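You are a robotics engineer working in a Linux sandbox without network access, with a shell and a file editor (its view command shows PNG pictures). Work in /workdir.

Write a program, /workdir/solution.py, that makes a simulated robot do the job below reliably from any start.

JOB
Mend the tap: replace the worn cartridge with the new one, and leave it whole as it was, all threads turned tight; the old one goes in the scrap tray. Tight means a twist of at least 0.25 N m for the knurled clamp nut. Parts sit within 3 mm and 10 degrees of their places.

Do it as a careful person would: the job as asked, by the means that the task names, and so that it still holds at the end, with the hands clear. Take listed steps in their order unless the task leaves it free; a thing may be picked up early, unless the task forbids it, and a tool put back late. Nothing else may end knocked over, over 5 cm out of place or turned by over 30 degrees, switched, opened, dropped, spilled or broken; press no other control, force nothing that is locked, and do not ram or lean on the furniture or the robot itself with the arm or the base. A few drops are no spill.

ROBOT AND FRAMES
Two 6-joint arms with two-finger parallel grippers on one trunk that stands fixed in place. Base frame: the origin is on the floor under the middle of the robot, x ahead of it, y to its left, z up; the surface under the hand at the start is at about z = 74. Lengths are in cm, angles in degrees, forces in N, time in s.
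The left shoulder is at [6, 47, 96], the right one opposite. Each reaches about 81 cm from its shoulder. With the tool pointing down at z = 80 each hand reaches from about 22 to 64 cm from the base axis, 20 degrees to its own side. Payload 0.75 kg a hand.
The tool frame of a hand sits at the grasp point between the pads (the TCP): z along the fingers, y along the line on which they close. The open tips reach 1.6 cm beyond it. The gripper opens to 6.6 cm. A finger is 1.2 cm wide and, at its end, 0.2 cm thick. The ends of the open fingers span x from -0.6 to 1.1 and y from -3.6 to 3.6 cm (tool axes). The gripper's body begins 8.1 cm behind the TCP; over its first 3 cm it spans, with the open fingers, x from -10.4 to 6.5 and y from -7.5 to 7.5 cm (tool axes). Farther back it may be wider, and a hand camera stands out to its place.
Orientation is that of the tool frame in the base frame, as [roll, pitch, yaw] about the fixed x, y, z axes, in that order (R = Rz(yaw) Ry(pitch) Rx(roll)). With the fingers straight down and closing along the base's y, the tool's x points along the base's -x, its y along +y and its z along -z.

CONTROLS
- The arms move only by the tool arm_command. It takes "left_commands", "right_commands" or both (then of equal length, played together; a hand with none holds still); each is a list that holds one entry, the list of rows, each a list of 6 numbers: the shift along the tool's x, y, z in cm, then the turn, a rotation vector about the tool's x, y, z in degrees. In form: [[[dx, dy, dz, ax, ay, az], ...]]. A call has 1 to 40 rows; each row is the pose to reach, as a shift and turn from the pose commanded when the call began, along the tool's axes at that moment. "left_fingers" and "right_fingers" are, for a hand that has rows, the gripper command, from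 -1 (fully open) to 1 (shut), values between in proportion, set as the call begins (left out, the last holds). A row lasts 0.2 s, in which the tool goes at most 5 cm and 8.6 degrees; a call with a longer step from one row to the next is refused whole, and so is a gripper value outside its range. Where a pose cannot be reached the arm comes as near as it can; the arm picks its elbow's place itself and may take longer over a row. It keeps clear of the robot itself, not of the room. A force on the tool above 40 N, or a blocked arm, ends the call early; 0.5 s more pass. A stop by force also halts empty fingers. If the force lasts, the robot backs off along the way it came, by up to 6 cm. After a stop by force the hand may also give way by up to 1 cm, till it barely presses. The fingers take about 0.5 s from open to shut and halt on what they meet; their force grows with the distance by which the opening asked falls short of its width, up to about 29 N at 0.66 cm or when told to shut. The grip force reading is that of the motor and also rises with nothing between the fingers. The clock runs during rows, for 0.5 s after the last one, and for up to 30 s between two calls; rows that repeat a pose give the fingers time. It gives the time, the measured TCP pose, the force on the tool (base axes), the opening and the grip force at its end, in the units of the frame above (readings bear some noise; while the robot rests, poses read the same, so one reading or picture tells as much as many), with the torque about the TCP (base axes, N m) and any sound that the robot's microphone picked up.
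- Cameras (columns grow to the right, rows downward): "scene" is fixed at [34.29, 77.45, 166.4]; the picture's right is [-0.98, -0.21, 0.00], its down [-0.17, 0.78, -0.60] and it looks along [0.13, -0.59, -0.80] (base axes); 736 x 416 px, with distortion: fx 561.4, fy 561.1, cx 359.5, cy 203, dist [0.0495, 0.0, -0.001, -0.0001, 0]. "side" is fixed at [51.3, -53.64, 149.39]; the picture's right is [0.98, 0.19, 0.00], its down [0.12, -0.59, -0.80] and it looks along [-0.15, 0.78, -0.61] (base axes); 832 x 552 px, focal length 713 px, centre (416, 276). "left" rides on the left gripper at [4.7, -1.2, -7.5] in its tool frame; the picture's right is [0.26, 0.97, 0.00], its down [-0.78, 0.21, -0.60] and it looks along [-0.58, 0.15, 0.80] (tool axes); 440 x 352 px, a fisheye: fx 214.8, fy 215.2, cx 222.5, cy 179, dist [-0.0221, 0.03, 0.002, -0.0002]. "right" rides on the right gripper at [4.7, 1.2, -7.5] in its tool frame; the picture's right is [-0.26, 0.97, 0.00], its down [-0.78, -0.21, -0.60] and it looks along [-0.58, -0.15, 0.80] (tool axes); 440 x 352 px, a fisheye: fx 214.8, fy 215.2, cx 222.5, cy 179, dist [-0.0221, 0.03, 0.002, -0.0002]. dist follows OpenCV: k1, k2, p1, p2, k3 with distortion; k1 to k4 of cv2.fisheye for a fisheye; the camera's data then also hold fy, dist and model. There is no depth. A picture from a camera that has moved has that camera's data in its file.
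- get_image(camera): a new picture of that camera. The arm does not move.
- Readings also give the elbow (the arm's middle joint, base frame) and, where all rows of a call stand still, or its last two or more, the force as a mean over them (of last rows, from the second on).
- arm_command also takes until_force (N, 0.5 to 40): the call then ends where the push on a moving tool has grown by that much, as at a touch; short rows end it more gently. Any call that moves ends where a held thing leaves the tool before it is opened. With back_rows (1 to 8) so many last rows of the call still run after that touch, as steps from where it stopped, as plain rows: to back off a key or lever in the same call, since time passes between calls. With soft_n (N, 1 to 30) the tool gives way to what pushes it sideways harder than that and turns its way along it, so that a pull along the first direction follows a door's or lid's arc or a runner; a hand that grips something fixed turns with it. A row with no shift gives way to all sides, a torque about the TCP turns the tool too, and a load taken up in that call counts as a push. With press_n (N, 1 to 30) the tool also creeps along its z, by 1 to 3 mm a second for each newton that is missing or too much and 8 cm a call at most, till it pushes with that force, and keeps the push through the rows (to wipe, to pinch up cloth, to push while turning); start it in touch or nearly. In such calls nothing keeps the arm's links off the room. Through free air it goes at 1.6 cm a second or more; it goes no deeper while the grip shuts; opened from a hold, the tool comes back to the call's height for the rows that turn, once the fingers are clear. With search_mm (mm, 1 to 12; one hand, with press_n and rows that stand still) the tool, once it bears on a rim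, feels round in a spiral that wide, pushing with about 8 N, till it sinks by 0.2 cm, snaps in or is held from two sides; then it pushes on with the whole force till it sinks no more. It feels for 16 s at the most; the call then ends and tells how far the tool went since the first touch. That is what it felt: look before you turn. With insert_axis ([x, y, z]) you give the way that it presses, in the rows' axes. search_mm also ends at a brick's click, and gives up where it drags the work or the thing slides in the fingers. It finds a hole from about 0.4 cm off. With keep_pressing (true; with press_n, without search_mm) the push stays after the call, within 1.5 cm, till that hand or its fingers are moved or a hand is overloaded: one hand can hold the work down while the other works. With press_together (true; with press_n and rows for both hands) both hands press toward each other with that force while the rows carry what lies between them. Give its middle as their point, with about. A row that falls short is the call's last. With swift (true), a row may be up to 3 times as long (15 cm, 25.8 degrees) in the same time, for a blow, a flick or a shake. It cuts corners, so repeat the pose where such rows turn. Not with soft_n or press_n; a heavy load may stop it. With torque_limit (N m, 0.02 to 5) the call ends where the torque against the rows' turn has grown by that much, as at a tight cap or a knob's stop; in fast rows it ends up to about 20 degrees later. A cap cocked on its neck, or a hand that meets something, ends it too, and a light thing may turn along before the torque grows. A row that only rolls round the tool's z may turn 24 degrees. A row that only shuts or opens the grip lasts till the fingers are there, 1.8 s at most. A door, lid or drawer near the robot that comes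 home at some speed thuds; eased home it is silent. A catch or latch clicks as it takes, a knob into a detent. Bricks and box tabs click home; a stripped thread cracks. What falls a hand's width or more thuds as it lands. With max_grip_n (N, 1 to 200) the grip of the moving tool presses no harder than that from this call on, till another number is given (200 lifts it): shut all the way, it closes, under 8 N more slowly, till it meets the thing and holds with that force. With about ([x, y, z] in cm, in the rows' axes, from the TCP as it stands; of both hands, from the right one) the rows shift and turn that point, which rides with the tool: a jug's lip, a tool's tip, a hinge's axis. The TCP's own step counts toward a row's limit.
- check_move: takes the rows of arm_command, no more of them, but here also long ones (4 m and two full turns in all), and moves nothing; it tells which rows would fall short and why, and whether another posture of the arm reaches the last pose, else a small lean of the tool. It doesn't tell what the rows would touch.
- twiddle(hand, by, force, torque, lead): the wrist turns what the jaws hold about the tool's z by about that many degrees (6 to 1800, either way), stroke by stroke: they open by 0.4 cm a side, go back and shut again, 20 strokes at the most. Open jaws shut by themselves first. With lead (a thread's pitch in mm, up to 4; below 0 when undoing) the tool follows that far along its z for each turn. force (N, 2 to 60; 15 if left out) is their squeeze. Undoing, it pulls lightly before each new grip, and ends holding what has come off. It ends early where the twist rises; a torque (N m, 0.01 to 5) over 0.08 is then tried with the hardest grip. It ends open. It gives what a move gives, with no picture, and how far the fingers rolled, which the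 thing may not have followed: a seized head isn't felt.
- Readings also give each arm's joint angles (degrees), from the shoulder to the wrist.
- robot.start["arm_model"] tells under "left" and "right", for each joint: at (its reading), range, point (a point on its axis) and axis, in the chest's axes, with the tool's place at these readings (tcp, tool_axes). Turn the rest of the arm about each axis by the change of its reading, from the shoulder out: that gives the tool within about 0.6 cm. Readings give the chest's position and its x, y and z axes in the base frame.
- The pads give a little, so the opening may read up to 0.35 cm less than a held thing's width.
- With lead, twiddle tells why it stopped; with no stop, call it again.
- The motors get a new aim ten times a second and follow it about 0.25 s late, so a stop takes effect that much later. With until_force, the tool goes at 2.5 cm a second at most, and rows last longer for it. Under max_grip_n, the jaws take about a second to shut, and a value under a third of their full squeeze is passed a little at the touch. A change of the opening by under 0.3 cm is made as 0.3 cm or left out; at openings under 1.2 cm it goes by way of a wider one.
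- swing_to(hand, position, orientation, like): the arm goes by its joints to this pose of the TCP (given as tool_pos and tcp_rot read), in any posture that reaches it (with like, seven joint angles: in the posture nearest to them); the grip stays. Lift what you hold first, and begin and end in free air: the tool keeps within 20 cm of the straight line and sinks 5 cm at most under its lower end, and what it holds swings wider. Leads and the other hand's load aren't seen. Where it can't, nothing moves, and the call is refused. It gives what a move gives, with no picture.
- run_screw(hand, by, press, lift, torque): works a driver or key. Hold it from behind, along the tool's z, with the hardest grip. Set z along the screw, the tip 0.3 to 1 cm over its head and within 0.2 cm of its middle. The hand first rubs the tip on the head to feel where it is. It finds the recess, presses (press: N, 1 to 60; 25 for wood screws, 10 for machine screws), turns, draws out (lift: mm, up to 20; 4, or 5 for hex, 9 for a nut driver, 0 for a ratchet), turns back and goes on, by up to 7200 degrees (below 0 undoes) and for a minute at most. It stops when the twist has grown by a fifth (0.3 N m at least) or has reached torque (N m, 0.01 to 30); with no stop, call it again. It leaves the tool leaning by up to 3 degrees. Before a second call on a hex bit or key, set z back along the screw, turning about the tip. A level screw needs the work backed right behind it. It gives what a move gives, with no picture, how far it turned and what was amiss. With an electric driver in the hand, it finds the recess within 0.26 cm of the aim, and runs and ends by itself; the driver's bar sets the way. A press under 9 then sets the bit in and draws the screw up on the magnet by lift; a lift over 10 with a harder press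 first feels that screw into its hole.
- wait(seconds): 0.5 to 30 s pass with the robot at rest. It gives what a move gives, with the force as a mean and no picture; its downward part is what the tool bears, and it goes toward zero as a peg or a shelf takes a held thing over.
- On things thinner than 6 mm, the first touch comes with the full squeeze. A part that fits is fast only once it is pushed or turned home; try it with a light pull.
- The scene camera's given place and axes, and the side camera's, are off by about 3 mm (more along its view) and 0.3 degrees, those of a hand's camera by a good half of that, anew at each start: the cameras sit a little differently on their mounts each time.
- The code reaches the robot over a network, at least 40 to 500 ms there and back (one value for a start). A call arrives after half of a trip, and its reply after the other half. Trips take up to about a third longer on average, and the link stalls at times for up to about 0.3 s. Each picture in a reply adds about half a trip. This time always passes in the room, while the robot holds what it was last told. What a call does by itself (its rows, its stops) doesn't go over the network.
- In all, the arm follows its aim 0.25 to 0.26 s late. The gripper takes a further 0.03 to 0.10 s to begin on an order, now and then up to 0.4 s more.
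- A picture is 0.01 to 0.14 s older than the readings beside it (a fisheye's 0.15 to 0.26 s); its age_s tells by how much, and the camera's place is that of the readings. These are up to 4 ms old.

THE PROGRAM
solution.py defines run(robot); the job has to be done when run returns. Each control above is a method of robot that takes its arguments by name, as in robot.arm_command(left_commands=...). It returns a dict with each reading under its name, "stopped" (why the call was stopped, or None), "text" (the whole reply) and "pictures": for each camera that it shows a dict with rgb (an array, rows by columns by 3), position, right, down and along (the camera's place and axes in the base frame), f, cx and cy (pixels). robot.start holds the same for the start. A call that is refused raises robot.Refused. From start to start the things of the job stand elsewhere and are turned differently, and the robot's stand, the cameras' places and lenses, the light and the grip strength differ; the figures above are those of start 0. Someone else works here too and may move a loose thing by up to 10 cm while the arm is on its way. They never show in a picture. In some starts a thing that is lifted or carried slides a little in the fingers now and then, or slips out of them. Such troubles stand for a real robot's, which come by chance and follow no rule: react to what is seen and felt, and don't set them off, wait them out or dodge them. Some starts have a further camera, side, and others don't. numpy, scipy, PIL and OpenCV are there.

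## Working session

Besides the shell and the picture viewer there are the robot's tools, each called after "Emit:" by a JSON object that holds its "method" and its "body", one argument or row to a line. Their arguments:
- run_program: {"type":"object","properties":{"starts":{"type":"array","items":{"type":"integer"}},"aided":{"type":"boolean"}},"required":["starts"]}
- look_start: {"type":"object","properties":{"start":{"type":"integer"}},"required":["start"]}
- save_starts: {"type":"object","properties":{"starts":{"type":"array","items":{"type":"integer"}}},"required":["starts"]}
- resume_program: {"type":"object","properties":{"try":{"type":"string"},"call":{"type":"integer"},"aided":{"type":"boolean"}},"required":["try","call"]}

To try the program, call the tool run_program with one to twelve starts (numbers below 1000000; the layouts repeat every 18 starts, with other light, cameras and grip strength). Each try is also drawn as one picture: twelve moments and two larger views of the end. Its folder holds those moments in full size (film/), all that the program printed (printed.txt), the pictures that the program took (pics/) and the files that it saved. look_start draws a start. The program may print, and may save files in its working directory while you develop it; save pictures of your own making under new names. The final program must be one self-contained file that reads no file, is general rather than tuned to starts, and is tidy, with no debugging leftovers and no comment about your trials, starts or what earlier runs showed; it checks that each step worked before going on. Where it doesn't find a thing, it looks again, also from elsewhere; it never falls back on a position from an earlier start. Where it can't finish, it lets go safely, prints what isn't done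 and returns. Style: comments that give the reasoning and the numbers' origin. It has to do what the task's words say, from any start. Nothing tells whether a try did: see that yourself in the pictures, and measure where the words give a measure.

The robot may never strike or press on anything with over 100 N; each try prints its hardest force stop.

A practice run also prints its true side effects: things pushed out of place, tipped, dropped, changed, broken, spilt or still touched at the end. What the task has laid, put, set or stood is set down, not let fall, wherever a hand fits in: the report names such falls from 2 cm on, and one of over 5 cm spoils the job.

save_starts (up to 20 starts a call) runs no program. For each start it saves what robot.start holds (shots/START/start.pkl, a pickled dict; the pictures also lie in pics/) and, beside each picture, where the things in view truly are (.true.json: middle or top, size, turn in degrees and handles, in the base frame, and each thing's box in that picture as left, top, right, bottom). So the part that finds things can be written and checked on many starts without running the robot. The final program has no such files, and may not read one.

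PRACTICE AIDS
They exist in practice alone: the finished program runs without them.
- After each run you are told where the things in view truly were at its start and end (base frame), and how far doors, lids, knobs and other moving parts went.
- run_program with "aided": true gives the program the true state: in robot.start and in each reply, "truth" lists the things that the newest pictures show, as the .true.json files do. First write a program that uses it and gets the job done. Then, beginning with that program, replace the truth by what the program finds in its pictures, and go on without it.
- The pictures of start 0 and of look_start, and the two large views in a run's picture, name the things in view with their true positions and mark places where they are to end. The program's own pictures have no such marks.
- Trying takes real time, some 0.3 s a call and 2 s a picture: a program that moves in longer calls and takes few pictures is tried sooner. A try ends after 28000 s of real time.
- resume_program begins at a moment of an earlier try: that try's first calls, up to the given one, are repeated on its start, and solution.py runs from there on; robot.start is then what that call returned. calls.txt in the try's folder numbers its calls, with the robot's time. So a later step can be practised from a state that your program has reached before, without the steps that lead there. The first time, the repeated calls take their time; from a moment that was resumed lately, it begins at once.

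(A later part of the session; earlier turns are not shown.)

```bash
cd /workdir && wc -l src/*.py && cat dev/mk.sh && ls dev
```

```text
   98 src/a_head.py
  163 src/b_camera.py
  193 src/c_bench.py
  295 src/d_hand.py
  124 src/e_find.py
  330 src/f_part.py
  775 src/h_job.py
 1978 total
#!/bin/bash
# mk.sh extra.py ... : solution.py = src/*.py + extras
cd /workdir/dev; cat ../src/*.py "$@" > ../solution.py; python3 -m py_compile ../solution.py && wc -l ../solution.py
base0.py
base1.py
cam.py
cl.py
cq.py
data.py
drops.pkl
e1.py
e10.py
e11.py
e12.py
e13.py
e14.py
e15.py
e16.py
e2.py
e3.py
e4.py
e5.py
e6.py
e7.py
e8.py
e9.py
ed.py
hook.py
hook2.py
hook3.py
hook4.py
hook5.py
hook6.py
hook7.py
hook8.py
hook9.py
ik.py
kin.py
lay.py
lib.py
lying.pkl
mk.sh
mont.py
off.py
p1.py
p2.py
reg0.py
rs.py
sheet.py
showlog.py
sl.py
solution_037.py
solution_042.py
src_v1
src_v2
src_v3
src_v4
src_v5
src_v6
src_v7
stem.pkl
t1.py
t10.py
t11.py
t12.py
t13.py
t14.py
t15.py
t16.py
t17.py
t18.py
t19.py
t2.py
t20.py
t21.py
t22.py
t23.py
t24.py
t25.py
t26.py
t3.py
t30.py
t31.py
t32.py
t33.py
t34.py
t35.py
t36.py
t37.py
t38.py
t39.py
t4.py
t40.py
t41.py
t42.py
t43.py
t44.py
t45.py
t5.py
t50.py
t51.py
t52.py
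t53.py
t54.py
t55.py
t55.txt
t56.py
t6.py
t7.py
t8.py
t9.py
```

```bash
cd /workdir && cat src/a_head.py src/d_hand.py
```

```text
"""Replace the worn cartridge of a mixer tap.

The leaflet gives the stack from below: cartridge (lug in the notch), pressure ring, clamp nut,
shroud, lever (over the spout).  The left hand takes the stack off, stands the parts on the
bench and puts them back.  A cartridge that lies, or has to go, beyond its reach is passed on
by way of a spot on the bench that both hands reach.  Each step is checked by a picture or by the
fingers' opening; a part that slips, topples or has been moved is sought and taken again.

The fits leave under a millimetre of play, while the arms' readings are off by millimetres and
degrees.  So the true pose of a hand is measured: the grain of the bench, seen by the fixed
camera, is a map, and each picture of a hand's camera is matched to it.  All places below are
in that map's frame (close to the base frame), in cm and degrees.  The sizes and colours of the
tap's parts are as the hands' cameras show them; those of the robot are from its description.
"""
import contextlib
import copy
import functools
import itertools

import cv2
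import numpy as np
from scipy.ndimage import gaussian_filter1d, map_coordinates, median_filter, uniform_filter1d
from scipy.optimize import least_squares
from scipy.spatial.transform import Rotation

BENCH_Z = 74.0                  # the top that the robot and the tap stand on
COLLAR_Z = BENCH_Z + 12.5       # the rim of the brass collar that takes the cartridge
LEVER_TOP = BENCH_Z + 17.5      # the top of the whole tap
UP = np.array([0.0, 0.0, 1.0])


class Trouble(Exception):
    """A step did not work and cannot be put right."""


class Mishap(Trouble):
    """A part slipped or would not go in; the step may be tried again."""


# ---------------------------------------------------------------------------------------------
# Geometry
# ---------------------------------------------------------------------------------------------

def turn(vector):
    """Rotation matrix of a rotation vector in degrees."""
    return Rotation.from_rotvec(np.array(vector, float), degrees=True).as_matrix()


def turn_of(matrix):
    """Rotation vector, in degrees, of a rotation matrix."""
    return Rotation.from_matrix(matrix).as_rotvec(degrees=True)


def unit(v):
    return v / (np.linalg.norm(v, axis=-1, keepdims=True) + 1e-12)


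def swing(a, b):
    """The smallest rotation that takes direction a to direction b."""
    axis = np.cross(a, b)
    return turn(unit(axis) * np.degrees(np.arctan2(np.linalg.norm(axis), np.dot(a, b))))


def angle_between(a, b):
    return np.degrees(np.arccos(np.clip(np.dot(unit(a), unit(b)), -1, 1)))


def wrap(angle):
    return (angle + 180) % 360 - 180


def bearing(v):
    return np.degrees(np.arctan2(v[1], v[0]))


def heading(angle):
    return np.array([np.cos(np.radians(angle)), np.sin(np.radians(angle)), 0.0])


def at_height(place, z):
    return np.array([place[0], place[1], z], float)


def apart(a, b):
    """Level distance between two places."""
    return float(np.hypot(a[0] - b[0], a[1] - b[1]))


def upright(R):
    """The orientation with its z axis set vertical."""
    return swing(R[:, 2], UP) @ R


def tool_rot(yaw, lean=0.0):
    """Fingers down, leaning ahead by `lean`.  At yaw 0 the camera is on the robot's side."""
    return turn([0, 0, yaw]) @ turn([0, -lean, 0]) @ np.diag([-1.0, 1.0, -1.0])




# ---------------------------------------------------------------------------------------------
# A hand
# ---------------------------------------------------------------------------------------------

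class Hand:
    """One arm with its gripper and camera.  p and R are the tool's true pose."""

    OPEN = 6.6
    MATCHED = 0.6       # the least correlation of a picture with the map that counts as a match
    TRAVEL_Z = 96.0     # a cartridge hanging from here passes 4 cm over the tap's collar
    # The outline of the +y fingertip, open, as the hand's camera sees it (tool axes).
    FINGERTIP = np.array([[1.04, 4.32, 0.38], [0.91, 3.3, 1.65],
                          [-0.09, 3.27, 1.58], [-0.85, 3.5, -0.51]])

    def __init__(self, robot, side, bench):
        self.robot, self.side, self.bench = robot, side, bench
        self.shoulder = np.array([6.0, 47.0 if side == "left" else -47.0, 96.0])
        self._take(robot.start)
        self.aim_p, self.aim_R = self.sagless(self.read_p, self.read_R)     # the commanded pose
        self.shift, self.twist = np.zeros(3), np.eye(3)         # the true pose less the one read
        self.matched_at, self.score = None, 0.0
        self.part, self.grasp, self.lean = None, None, 0        # what it holds, and how
        self.home = np.array([28.0, 1.05 * self.shoulder[1], 104.0])
        view = View(robot.start["pictures"][side])
        self.mount_R = self.read_R.T @ view.R
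        self.mount = self._find_mount(view.placed(self.read_R.T @ (view.p - self.read_p), self.mount_R))

    def _take(self, reply):
        def reading(name):
            return np.array(reply[f"{self.side}_{name}"], float)
        self.read_p = reading("tool_pos")
        self.read_R = Rotation.from_euler("xyz", reading("tcp_rot"), degrees=True).as_matrix()
        self.force, self.moment = reading("contact_force"), reading("moment")
        self.width = float(reading("width"))
        self.joints = reading("joint angles")
        # The roll of forearm and wrist together: about the tool's yaw, counted from the arm's line.
        self.wrist = (self.joints[4] + self.joints[6]) * (1 if self.side == "left" else -1)
        self.stopped = reply.get("stopped")

    def _find_mount(self, view):
        """The camera's true place on the gripper, from the dark fingertips in its picture."""
        points, tangents = [], []
        for side in (-1, 1):
            corners = self.FINGERTIP * [1, side, 1]
            for a, b in zip(corners, corners[1:]):
                points += [a + t * (b - a) for t in np.linspace(0.15, 0.85, 8)]
                tangents += [side * (a - b)] * 8
        points, tangents = np.array(points), np.array(tangents)
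        grey, given = view.rgb.astype(float).mean(2), view.p
        for reach in (10, 5, 3):
            edges, normals, _ = find_edges(view, grey, points, tangents, reach, signed=True)

            def misfit(p):
                off = ((view.placed(p, view.R).project(points) - edges) * normals).sum(1)
                return np.r_[off, p - given]
            view = view.placed(least_squares(misfit, view.p, loss="cauchy", f_scale=0.5).x, view.R)
        return view.p

    @property
    def p(self):
        return self.read_p + self.shift

    @property
    def R(self):
        return self.twist @ self.read_R

    def azimuth(self, place):
        """The direction in which the arm reaches out for a place: the middle of the wrist's yaw."""
        return bearing(place - self.shoulder)

    def facing(self, place, lean):
        """The yaw for working at a place: along the arm's line, as a rule.

        Near by, a leaning hand would line up with the forearm, which is the wrist's dead point.
        """
        azimuth = self.azimuth(place)
        return azimuth - np.copysign(30, azimuth) * (lean > 20 and apart(place, self.shoulder) < 62)

    def yaws(self, place, lean):
        """That yaw, and others all round for where it does not do."""
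        yaw, azimuth = self.facing(place, lean), self.azimuth(place)
        others = [yaw + side * off for off in range(30, 151, 30) for side in (1, -1)]
        return [yaw] + [y for y in others if lean <= 20 or 25 < abs(wrap(y - azimuth)) < 165]

    def reaches(self, p, R):
        """The wrist lies 20 cm behind the tool point, and gets 60.6 cm from the shoulder."""
        return np.linalg.norm(p - 20 * R[:, 2] - self.shoulder) < 59.5

    def sagless(self, p, R):
        """The command that holds a pose: the arm's weight bends the shoulder, 1.3 degrees at 50 cm."""
        raised = turn(np.cross(p - self.shoulder, UP) * 1.3 / 50)
        return self.shoulder + raised @ (p - self.shoulder), raised @ R

    def within_reach(self, p, R):
        """A point, drawn toward the shoulder as far as the arm needs."""
        while not self.reaches(p, R) and apart(p, self.shoulder) > 30:
            p = p - 0.25 * heading(self.azimuth(p))
        return p

    def overhead(self, place, R):
        """The point at travelling height over a place, or the nearest that the arm reaches."""
        return self.within_reach(at_height(place, max(place[2], self.TRAVEL_Z)), R)

    # -- holding ------------------------------------------------------------------------------

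    def hold(self, part):
        """Note the part's pose in the tool's frame."""
        self.part, self.grasp = part, (self.R.T @ (part.foot - self.p), self.R.T @ part.R)

    def load(self):
        """The pose of the held part, if it still sits in the fingers as last noted."""
        return self.p + self.R @ self.grasp[0], self.R @ self.grasp[1]

    def yaw_for(self, direction):
        """The yaw at which the held part's x axis has this bearing."""
        return direction - bearing(tool_rot(0) @ self.grasp[1][:, 0])

    def carrying_to(self, foot, yaw, axis=UP):
        """The tool's pose, at about this yaw, that gives the held part this foot and axis."""
        R = tool_rot(yaw, self.lean)
        R = swing(R @ self.grasp[1][:, 2], axis) @ R
        return foot - R @ self.grasp[0], R

    # -- seeing -------------------------------------------------------------------------------

    def look(self):
        """Take a picture, and measure the hand's true pose by it."""
        picture = self.robot.get_image(camera=self.side)["pictures"][self.side]
        view = View(picture).placed(self.p + self.R @ self.mount, self.R @ self.mount_R)
        # The readings' error changes by about 0.3 cm and 1 degree over 10 cm.
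        way = 100 if self.matched_at is None else np.linalg.norm(self.read_p - self.matched_at)
        cm, degrees = min(1.5, 0.1 + 0.03 * way), min(3, 0.6 + 0.07 * way)
        found, self.score = self.bench.match(view, cm, degrees)
        if self.score < self.MATCHED and degrees < 2:
            found, self.score = self.bench.match(view, 0.6, 2)
        if self.score < self.MATCHED:
            return view
        R = found.R @ self.mount_R.T
        self.twist, self.shift = R @ self.read_R.T, found.p - R @ self.mount - self.read_p
        self.matched_at = self.read_p
        return found

    # -- moving -------------------------------------------------------------------------------

    def _command(self, rows, **options):
        """Play rows, and keep track of the commanded pose."""
        rows = [[float(v) for v in row] for row in rows]
        reply = self.robot.arm_command(**{f"{self.side}_commands": [rows]}, **options)
        self._take(reply)
        self.aim_p = self.aim_p + self.aim_R @ rows[-1][:3]
        self.aim_R = self.aim_R @ turn(rows[-1][3:])
        # A stop, or a pose out of reach, makes where the arm got to the commanded pose.
        if self.stopped or "out of reach" in reply["text"]:
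            self.aim_p, self.aim_R = self.read_p, self.read_R
        if self.grasp and (self.width < self.part.width - 0.5 or "left the tool" in str(self.stopped)):
            self.part.foot, self.grasp = self.load()[0], None
            raise Mishap(f"the {self.part.name} slipped")

    def press(self, force, seconds, way=-UP, **options):
        """Creep straight down (or up) till the hand pushes with this force; then stop pushing."""
        try:
            self._command([np.zeros(6)] * round(seconds / 0.2), press_n=force,
                          insert_axis=(self.aim_R.T @ way).tolist(), **options)
        finally:
            self.anchor()

    def anchor(self):
        """Command the measured pose anew, for pressing has moved the command by an unknown way."""
        p, R = self.sagless(self.read_p, self.read_R)
        with contextlib.suppress(self.robot.Refused):       # at the very end of the arm's reach
            self._take(self.robot.swing_to(
                hand=self.side, position=p.tolist(), like=self.joints.tolist(),
                orientation=Rotation.from_matrix(R).as_euler("xyz", degrees=True).tolist()))
        self.aim_p, self.aim_R = p, R

    def nudge(self, shift, rotation=(0, 0, 0)):
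        """Shift and turn the commanded pose (base axes), at most 2.5 cm and 8 degrees a row."""
        row = np.r_[self.aim_R.T @ shift, self.aim_R.T @ rotation]
        count = int(min(39, 1 + 1.58 * max(np.linalg.norm(shift) / 2.5, np.linalg.norm(rotation) / 8)))
        eased = (1 - np.cos(np.pi * np.arange(1, count + 1) / count)) / 2
        self._command([row * part for part in np.r_[eased, 1]])

    def roll(self, angle, rise=0.0, pace=20, **options):
        """Turn the last joint alone; counter-clockwise from above counts positive."""
        count = int(min(39, np.ceil(abs(angle) / pace)))
        row = np.array([0, 0, -rise, 0, 0, -angle])
        self._command([row * min(1, (i + 1) / count) for i in range(count + 1)], **options)

    def aim_at(self, p, R):
        """Command a pose as it is, without regard to where the hand has got to."""
        p, R = self.sagless(p - self.shift, self.twist.T @ R)
        self.nudge(p - self.aim_p, turn_of(R @ self.aim_R.T))

    def relax(self):
        """Command the pose that the hand is in, so that it neither pushes nor springs off."""
        self.aim_at(self.p, self.R)

    def shut(self, force=200):
        """Shut the fingers; gives their opening, which says nothing if a jolt has halted them."""
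        for _ in range(2):
            self._command([np.zeros(6)] * 2, max_grip_n=force, **{f"{self.side}_fingers": 1})
            if not self.stopped:
                return self.width
        raise Mishap(f"the {self.side} hand is caught on something")

    def open(self, width=OPEN):
        """Open the fingers; a jolt halts them, so the order may have to be repeated."""
        self.part = self.grasp = None
        for _ in range(4):
            self._command([np.zeros(6)] * 2, **{f"{self.side}_fingers": 1 - 2 * width / self.OPEN})
            if self.width > width - 0.3 and not self.stopped:
                return
        raise Trouble(f"the {self.side} gripper does not open")

    def move(self, p, R):
        """Go straight to a pose through free air, to within the joints' friction (1 to 4 cm)."""
        # A big change of yaw has to go the way round that the wrist's stops allow.
        wrist = wrap(bearing(R[:, 1]) - 90 - self.azimuth(p))
        if abs(wrist - self.wrist) > 100:
            self.roll(np.clip(wrist, -160, 160) - self.wrist)
        self.aim_at(p, R)
        if self.stopped or np.linalg.norm(p - self.p) > 7:
            raise Trouble(f"the {self.side} arm did not get through")

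    def correct(self, p, R):
        """Add the pose's error to the command.  Repeated, this works through the friction."""
        self.nudge(p - self.p, turn_of(self.twist.T @ R @ self.read_R.T))

    def lift(self, z):
        """Rise to about this height; friction holds a rising hand back by 1 to 4 cm."""
        z = min(z, self.TRAVEL_Z - 1)
        for _ in range(3):
            if self.p[2] < z - 1:
                self.nudge(self.within_reach(at_height(self.p, z + 1), self.R) - self.p)

    def travel(self, p, R):
        """Go over everything to a pose."""
        if apart(p, self.p) > 2.5 or np.linalg.norm(turn_of(R @ self.R.T)) > 20:
            if self.p[2] < self.TRAVEL_Z - 2:
                self.move(self.overhead(at_height(self.p, self.TRAVEL_Z + 1), self.R), self.R)
            if np.linalg.norm(self.overhead(p, R) - p) > 0.5:
                self.move(self.overhead(p, R), R)
        self.move(p, R)

    def descend(self, p, R):
        """Go down to a grasp in steps, each of which corrects the sideways error.

        Gives False if something holds the hand up before it gets there.  The force reading is
        mostly friction, which swings by 5 N, so only its growth since the last free step counts.
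        """
        free = None
        for _ in range(20):
            z, left = self.p[2], self.p[2] - p[2]
            if left < 0.04:
                return True
            asked = min(max(0.8, left / 3), left + 0.02)
            # From 2.8 cm down the open fingers pass the shroud, with 0.5 cm to spare.
            if left > 2.8 and abs(R[:, 1] @ (p - self.p)) > 0.25:
                asked = np.clip(left - 3.4, 0, asked)
            self.correct(at_height(p, z - asked), R)
            if z - self.p[2] > 0.6 * asked:
                free = self.force[2] if free is None else min(self.force[2], free + 1)
            if self.stopped or self.force[2] > 8 + (5 if free is None else free):
                break
        return self.p[2] < p[2] + 0.4

    def hold_out(self, p, yaw, direction):
        """Go to a place with the fingers down, at this yaw, and raise them till they point level."""
        self.travel(p, tool_rot(yaw))
        self.aim_at(p, swing(-UP, heading(direction)) @ tool_rot(yaw))

    def withdraw(self):
        """If the fingers point level, back off along them and point them down again."""
        if self.R[2, 2] > -0.3:
            self.nudge(-8 * self.R[:, 2])
            self.aim_at(self.p, swing(self.R[:, 2], -UP) @ self.R)

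    def let_go(self):
        """Open and back off; what still hangs in the fingers is lowered first, 8 cm a press."""
        self.grasp = None
        if self.part and self.shut(self.part.squeeze) > 0.5:
            self.withdraw()
            for _ in range(3):
                self.press(3, 6.0)
        if self.width < self.OPEN - 0.3:
            self.open()
        self.withdraw()
        self.lift(self.p[2] + 4)

    def park(self):
        """Out of the other arm's way and of the fixed camera's view."""
        if np.linalg.norm(self.p - self.home) > 5:
            self.travel(self.home, tool_rot(0))
```

```bash
cd /workdir && sed -n 1,400p src/h_job.py
```

```text
# ---------------------------------------------------------------------------------------------
# The job
# ---------------------------------------------------------------------------------------------

class Job:
    HOVER = 6.0         # cm over a grasp: the fingertips clear every part, and the camera sees it
    SEEN = 0.5          # the share of a part's contours that counts as seeing it
    HELD = 0.4          # the same between the fingers, which hide some of them
    SURE = 0.7          # the share that no chance fit gets
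    MOVED = 11.0        # cm: somebody may move a loose thing by 10
    ASIDE = np.array([-8.0, 18.0, 0.0])     # from the tap to where the left hand best puts things down
    MEETING = np.array([35.0, 0.0, 98.0])   # where the hands meet: midway, short of the tap

    def __init__(self, robot):
        self.robot, self.bench = robot, Bench()
        self.left, self.right = Hand(robot, "left", self.bench), Hand(robot, "right", self.bench)
        self.scene = View(robot.start["pictures"]["scene"])
        # The hands and their leans, in the order of choice; leaning ahead lengthens the reach.
        self.ways = [(self.left, 0)] + [(hand, lean) for lean in (15, 25, 33, 42, 0, -15)
                                        for hand in (self.left, self.right)]
        self.lever, self.shroud, self.nut, self.ring = Lever(), Shroud(), Nut(), Ring()
        self.worn, self.new = WornCartridge(), NewCartridge()
        self.parts = [self.lever, self.shroud, self.nut, self.ring, self.worn, self.new]
        self.tap = self.tray = None
        self.taken = []     # places on the bench that turned out not to be bare

    # -- finding things -----------------------------------------------------------------------

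    def overview(self):
        """A new picture of the fixed camera, in the map's frame, with the arms out of the way."""
        for hand in (self.right, self.left):
            hand.park()
        picture = self.robot.get_image(camera="scene")["pictures"]["scene"]
        return View(picture).placed(self.scene.p, self.scene.R)

    def survey(self):
        """Map the bench, and measure the tap's axis and the direction of its lever."""
        hand, views = self.left, [self.overview(), self.scene]
        block = next((b for b in map(find_block, views) if b is not None), None)
        if block is None:
            raise Trouble("the tap was not found")
        self.bench.hide_tap(block, 4.5)
        for view in views:
            self.bench.add(view)
        top, sights = at_height(block, LEVER_TOP), {}
        # Looking to the right, the hand has the most wood in common with the fixed camera.  The
        # last picture extends the map to the left, where the parts will stand.
        for yaw, offset in ((-90, 5.5 * UP), (-170, 3.5 * UP), (-90, 3.5 * UP), (0, 3.5 * UP),
                            (90, 3.5 * UP), (0, self.ASIDE + 4.5 * UP)):
            hand.travel(top + offset, tool_rot(yaw))
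            view = hand.look()
            if hand.score < hand.MATCHED:
                continue
            dots = find_dots(view, top, 1 if sights else 5) if apart(hand.p, top) < 5 else None
            if dots is not None:
                top, sights[len(self.bench.views)] = view.hit(dots, LEVER_TOP).mean(0), dots
                self.bench.hide_tap(top, 3.5)
            self.bench.add(view)
        if len(sights) < 3:
            raise Trouble("the tap's lever was not found")
        self.bench.adjust()
        origins, to_red, to_blue = np.moveaxis(
            [(self.bench.views[i].p, *self.bench.views[i].rays(dots)) for i, dots in sights.items()], 1, 0)
        red, blue = meet(origins, to_red), meet(origins, to_blue)
        top = (red + blue) / 2
        self.tap, self.lever.aim = at_height(top, BENCH_Z), bearing(blue - red) - 90
        # The fixed camera's distance is known to 1 % only; the tap's height sets the scale.
        self.bench.rescale((LEVER_TOP - BENCH_Z) / (top[2] - BENCH_Z), self.tap)
        self.scene, hand.matched_at = self.bench.views[0], None
        for part in self.parts[:5]:
            part.foot = at_height(self.tap, part.seat_z)
        self.lever.R = turn(UP * self.lever.aim)
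        self.tray = self.scan(find_tray, self.scene, "scrap tray")
        self.new.foot = self.scan(find_blue, self.scene, self.new.name)

    def lookouts(self, centre):
        """Pictures from travelling height, round a place; each with the middle of what it shows."""
        for offset in sorted(itertools.product((0, -12, 12), (0, -14, 14)), key=np.count_nonzero):
            place = at_height(centre[:2] + offset, Hand.TRAVEL_Z)
            hand = self.left if place[1] > -5 else self.right
            R = tool_rot(hand.azimuth(place))
            place = hand.overhead(at_height((max(place[0], 28), place[1]), 0), R)
            self.use(hand).travel(place, R)
            yield hand.look(), at_height(place + 4 * heading(hand.azimuth(place)), BENCH_Z)

    def scan(self, finder, view, name):
        """Find a coloured thing in the fixed camera's picture, or else with the hands' cameras."""
        middle = np.array([48.0, 0.0, BENCH_Z])
        views = itertools.chain([view], (seen for seen, _ in self.lookouts(middle)))
        for place in (finder(view, middle, 32) for view in views):
            if place is not None:
                return place
        raise Trouble(f"the {name} was not found")

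    def follow_tray(self, view):
        """Note where the tray is now, for somebody may have moved it."""
        tray = find_tray(view, self.tray, self.MOVED)
        self.tray = self.scan(find_tray, self.overview(), "scrap tray") if tray is None else tray

    def is_taken(self, place, part):
        """Whether another part is at this place: two cannot be in one."""
        return any(apart(place, other.foot) < 3 for other in self.parts if other is not part)

    def stands(self, view, part, near, reach, floor=0.0):
        """Whether a picture shows the part standing near a place; if so, its pose is noted."""
        near = at_height(near, BENCH_Z + floor)
        seen, foot, R = part.fit(view, near, upright(part.R), reach, 0.15, 1.5)
        # Over a wide area chance fits score up to 0.65.
        if seen <= (self.SEEN if reach < 3 else 0.66) or self.is_taken(foot, part):
            return False
        # Seen aslant, a cartridge that lies is much like one that stands.
        if part.matt and seen < self.SURE and part.fit_lying(view, near, reach + 3)[0] > seen:
            return False
        part.foot, part.R = foot, upright(R)
        return True

    def sits(self, view, part, slack=1):
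        """Whether a picture shows the part on the tap; if so, its pose is noted."""
        seen, foot, R = part.fit(view, at_height(self.tap, part.foot[2]), upright(part.R),
                                 0.3 * slack, 1.2 * slack, 2 * slack)
        if seen > self.SEEN:
            part.foot, part.R = foot, upright(R)
        return seen > self.SEEN

    def look_down_on(self, place, z, wrists=(0, 90, 160)):
        """A picture with the left camera, which is 4.8 cm off the tool's axis, over a place."""
        hand = self.use(self.left)
        for wrist in wrists:
            R = tool_rot(hand.azimuth(place) + wrist)
            p = at_height(place - 0.85 * R @ hand.mount, z)
            if hand.reaches(p, R):
                break
        hand.travel(p, R)
        return hand.look()

    def read_notch(self):
        """Measure the direction of the gap in the empty seat's brass rim.

        Glare can hide much of the brass, so pictures from several sides that agree count together.
        """
        readings = []
        for wrists in ((0, 90, 160), (-90, -160), (160,), (90, 160), (-160,)):
            view = self.look_down_on(self.tap, 92, wrists)
            middle, seen = find_collar(view, self.tap)
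            if seen > 0.3:
                readings.append(find_mark(view, middle, 1.94, 0.9))
                alike = [(clarity, notch) for notch, clarity in readings
                         if abs(wrap(notch - readings[-1][0])) < 5]
                if np.prod([clarity for clarity, _ in alike]) > 4:
                    self.new.aim = max(alike)[1]
                    return
        raise Trouble("the notch for the cartridge's lug was not found")

    def find_again(self, view, part, reach):
        """Note where a picture shows a part that was left standing; somebody may have moved it."""
        if not any(self.stands(view, part, part.foot, slack) for slack in (reach, self.MOVED)):
            raise Mishap(f"the {part.name} does not stand where it was")

    def read_lug(self):
        """Measure the direction of the new cartridge's lug, which stands out seen from above."""
        new = self.new
        for wrists in [(0, 90, 160)] * 2 + [(-90, -160), (90, 160), (160,)]:
            view = self.look_down_on(new.foot, BENCH_Z + 9.5, wrists)
            self.find_again(view, new, 1.5)
            if apart(view.p, new.foot) < 1.8:
                lug, clarity = find_mark(view, new.foot + 3.2 * UP, 1.92, 0.75)
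                if clarity > 5:
                    new.R, new.lug_read_at = turn(UP * lug), new.foot
                    return
        raise Trouble("the new cartridge's lug was not found")

    # -- choosing hands and places ------------------------------------------------------------

    def use(self, hand):
        """Get the other arm out of this one's way."""
        (self.right if hand is self.left else self.left).park()
        return hand

    def is_clear(self, hand, part, p, R):
        """Whether a hand reaches a pose from above, clear of the bench and of what stands tall."""
        # The tap's rims, the spout (rising to 12.3 cm at 16 from the axis), a cartridge's top.
        rims = [(2.75, COLLAR_Z)] + [(radius, other.seat_z + top) for other in self.parts
                                     if other.on_tap() and other is not part
                                     for radius, _, top in other.drums]
        points = [at_height(self.tap + r * heading(a), z) for r, z in rims for a in range(0, 360, 45)]
        points += [self.tap + 7.5 * UP + d * (heading(self.lever.aim) + 0.3 * UP) for d in range(4, 19)]
        points += [other.foot + 7.3 * UP for other in (self.worn, self.new) if other is not part]
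        q = (np.array(points)[:, None] - np.outer(range(0, 13, 2), UP) - p) @ R
        # The body spans x from -10.4 to 6.5 and y from -7.5 to 7.5, from 8.1 behind the tool point.
        body, fingers = ([-10.4, -7.5, -np.inf], [6.5, 7.5, -8.1]), ([-1, -5, -8.1], [1.5, 5, 1.6])
        gap = min(np.linalg.norm(np.maximum(0, np.maximum(low - q, q - high)), axis=2).min()
                  for low, high in (body, fingers))
        lowest = min((p + R @ [x, y, -8.1])[2] for x in (-10.4, 6.5) for y in (-7.5, 7.5))
        # The wrist meets the trunk 22.5 cm from the robot's middle.
        return (hand.reaches(p + self.HOVER * UP, R) and apart(p - 20 * R[:, 2], (0, 0)) > 24.5
                and min(gap, lowest - BENCH_Z) > 0.8)

    def serves(self, hand, lean, part, place):
        """Whether a hand that leans so far can take a part that stands here."""
        R = tool_rot(hand.facing(place, lean), lean)
        return self.is_clear(hand, part, part.grasp_point(at_height(place, BENCH_Z), R), R)

    def way(self, part, *places):
        """The hand and the lean that serve all these places: the left, upright, if it can."""
        for hand, lean in self.ways:
            if all(self.serves(hand, lean, part, place) for place in places):
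                return hand, lean
        raise Trouble(f"the {part.name} is, or has to go, out of reach")

    def others(self, part):
        """The places that the other parts take up on the bench."""
        return [other.middle() + span * other.R[:, 0] for other in self.parts if other is not part
                for span in other.spans if not other.on_tap()]

    def has_room(self, part, place, radius):
        """Whether the bench is bare round a place, and stays well clear of the other things."""
        return (apart(place, self.tray) > radius + 7 and self.bench.is_bare(place, radius)
                and all(apart(place, other) > radius + 4.5 for other in self.others(part) + self.taken))

    def is_handy(self, part, place, blade, slack=0.0):
        """Whether the left hand, upright, can take a part here at any yaw; `blade` is its x axis.

        Out to 54 cm it also gets over the place at travelling height.  The gripper's body stands
        out by 12.8 cm, the tap's by 2.75.
        """
        return (24 - slack < apart(place, self.left.shoulder) < 54 + slack
                and apart(place, self.tap) > 16 - slack
                and all(self.has_room(part, place + span * blade, 5 - span / 3 - slack)
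                        for span in part.spans))

    def spots(self, part, near):
        """Places all over the bench, the nearest first."""
        places = [np.array([x, y, BENCH_Z]) for x in range(28, 60, 2) for y in range(-36, 64, 2)]
        yield from sorted(places, key=lambda place: apart(place, near))
        raise Trouble(f"there is no room for the {part.name}")

    # -- taking and putting down --------------------------------------------------------------

    def grip(self, hand, part, R, lean=0):
        """Come down on a part from just over it, and shut the fingers."""
        if not hand.descend(part.grasp_point(part.foot, R), R):
            hand.relax()
            raise Mishap(f"something was in the way to the {part.name}")
        # Fingers that shut on a part that somebody has just moved would knock it over.
        if not part.on_tap():
            seen, _, _ = part.fit(hand.look(), part.foot, part.R, 0.3, 0.15, 1.5)
            if seen < self.HELD:
                raise Mishap(f"the {part.name} is not between the fingers")
        if abs(hand.shut(part.squeeze) - part.width) > 0.3:
            raise Mishap(f"the {part.name} was not gripped")
        # Closing brings the part to the middle between the fingers.
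        part.foot = part.foot - hand.R[:, 1] * (hand.R[:, 1] @ (part.foot + part.grip * UP - hand.p))
        hand.lean = lean
        hand.hold(part)

    def yaw_at_tap(self, part):
        """The hand's yaw for pulling a part off or pushing it home.

        Under load the soft arm strays along its reach.  Fingers that close along that line keep
        the part from twisting out of them; only the lever has to be held across its blade.
        """
        return self.lever.aim if part is self.lever else self.left.azimuth(self.tap) + 90

    def draw_off(self, part):
        """Pull the held part up off the tap; a push fit takes up to 25 N."""
        hand = self.left
        for _ in range(4):
            hand.press(30, 2.0, way=UP)
            if hand.load()[0][2] > part.seat_z + part.entry + 0.3:
                return True
        return False

    def approach_on_tap(self, part):
        """Bring the open hand over a part on the tap, and see that it is there."""
        hand, R = self.use(self.left), tool_rot(self.yaw_at_tap(part))
        for height, slack in ((4.0, 1), (6.0, 1), (7.0, 2)):
            hand.travel(part.grasp_point(part.foot, R) + height * UP, R)
            if self.sits(hand.look(), part, slack):
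                return R
        part.foot = self.tap
        raise Mishap(f"the {part.name} is not on the tap")

    def take_off(self, part):
        """Take a part off the tap, and keep it in the left hand."""
        R = self.approach_on_tap(part)
        # As built, these two sit true on the axis; they are seen from the pose that puts parts back.
        if part in (self.shroud, self.nut) and self.worn.on_tap():
            self.tap = at_height(0.3 * self.tap + 0.7 * part.foot, BENCH_Z)
        if part is self.nut:
            return self.unscrew()
        seated = part.foot[2] < part.seat_z + part.height_error + 0.15
        part.foot = at_height(self.tap, part.seat_z if seated else part.foot[2])
        self.grip(self.left, part, R)
        if not self.draw_off(part):
            raise Mishap(f"the {part.name} does not come off")

    def grip_for(self, part, *places):
        """The hand, lean and yaw for picking a part up to take it to these places."""
        hand, lean = self.way(part, part.foot, *places)
        azimuth = hand.facing(part.foot, lean)
        if (hand, lean) != (self.left, 0) or part.aim is None:
            return hand, lean, azimuth
        if part is self.new and (part.lug_read_at is None or apart(part.lug_read_at, part.foot) > 0.8):
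            self.read_lug()
        # As the hand will stand at the tap, so far as the wrist turns (175 degrees either way).
        # A lever that is to be turned over is gripped along its blade; the other hand grips across.
        yaw = bearing(part.R[:, 0]) - part.aim + self.yaw_at_tap(part) + 90 * part.inverted
        return hand, lean, azimuth + np.clip(wrap(yaw - azimuth), -165, 165)

    def pick_up(self, part, *places, cramped=False):
        """Pick a part up from the bench.  It is looked at first, for it may have been moved."""
        for _ in range(6):
            hand, lean, yaw = self.cramped_grip(part) if cramped else self.grip_for(part, *places)
            R, was = tool_rot(yaw, lean), (part.foot, part.R)
            self.use(hand).travel(part.grasp_point(part.foot, R) + self.HOVER * UP, R)
            self.find_again(hand.look(), part, 2)
            if (apart(part.foot, was[0]) < (0.8 if cramped or part is self.new and lean == 0 else 2)
                    and angle_between(part.R[:, 0], was[1][:, 0]) < 8):
                self.grip(hand, part, R, lean)
                hand.lift(hand.p[2] + 4)
                return hand
        raise Trouble(f"the {part.name} could not be picked up")

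    def carry(self, hand, foot, yaw):
        """Bring the held part upright to a place, and look how it sits in the fingers there."""
        part = hand.part
        hand.travel(*hand.carrying_to(foot, yaw))
        view = hand.look()
        # The pose noted at the grasp is good to 2 mm; only a clearly better fit shows a slide.
        kept = part.fit(view, *hand.load(), 0.25, 0.3, 1.5)
        slid = part.fit(view, *hand.load(), 1.0, 1.5, 6)
        seen, part.foot, part.R = slid if slid[0] > kept[0] + 0.1 else kept
        if seen < self.HELD:
            part.foot, part.R = hand.load()
        hand.hold(part)
        return view

    def lower(self, hand, z):
        """Lower the held part till it bears, which should be with its foot at this height."""
        for _ in range(3):
            before = hand.p[2]
            hand.press(3, 3.2)
            if hand.load()[0][2] < z + 0.25 or hand.p[2] > before - 0.1:
                break
        hand.part.foot, hand.part.R = hand.load()

    def set_down(self, hand, place, yaw, floor=0.0):
        """Lower the held part onto a place, let go, and see that it stands."""
        part = hand.part
        hand.move(*hand.carrying_to(at_height(place, BENCH_Z + floor + 1.8), yaw))
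        self.lower(hand, BENCH_Z + floor)
        # If it bears too early, it has either slid down between the fingers or met something.
        if part.foot[2] > BENCH_Z + floor + 1.0 and not self.stands(hand.look(), part, place, 1, floor):
            self.taken.append(place)
            raise Mishap(f"something was in the way of the {part.name}")
        hand.open()
        hand.lift(hand.p[2] + self.HOVER)
        view = hand.look()
        if not self.stands(view, part, part.foot, 2, floor):
            raise Mishap(f"the {part.name} does not stand where it was put")
        return view

    def stand_aside(self, hand, near, *ways):
        """Stand the held part on a bare place that the left hand, upright, and these ways serve."""
        part, ways = hand.part, [(self.left, 0), (hand, hand.lean), *ways]
        for place in self.spots(part, near):
            yaw = hand.facing(place, hand.lean)
            if part is self.lever and (hand, hand.lean) == (self.left, 0):
                yaw = hand.yaw_for(0)
            if not (self.is_handy(part, place, tool_rot(yaw, hand.lean) @ hand.grasp[1][:, 0])
                    and all(self.serves(*way, part, place) for way in ways)):
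                continue
            # From 3 cm beyond it, the camera sees the place in the rows above the held part.
            view = self.carry(hand, hand.overhead(place + 3 * heading(yaw), tool_rot(yaw, hand.lean))
                              - part.grip * UP, yaw)
            if not self.bench.shows_taken(view, place, view.project(part.foot + 2.2 * hand.R[:, 0])[1]):
                return self.set_down(hand, place, yaw)
            self.taken.append(place)

    def put_on(self, part):
        """Lower the held part onto the tap and push it home, feeling for the way in if it catches."""
        hand = self.left

        def pose(over_seat):
            yaw = self.yaw_at_tap(part) if part.aim is None else hand.yaw_for(part.aim)
            return hand.carrying_to(at_height(self.tap, part.seat_z + over_seat), yaw), yaw

        def over_seat():
            return hand.load()[0][2] - part.seat_z
        self.carry(hand, at_height(self.tap, part.seat_z + part.entry + 4), pose(0)[1])
        # On a steady way down the joints' friction is steady too, and the corrections settle.
        for above in (2.6, 1.8, 1.1, 0.7, 0.5, 0.35, 0.2):
            hand.correct(*pose(part.entry + above)[0])
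            if above < 1 and apart(hand.load()[0], self.tap) < 0.08:
                break
        hand.press(4, 0.8 + part.entry / 1.6)
        if over_seat() > part.sunk:
            hand.press(7, 0.4, search_mm=4)
```

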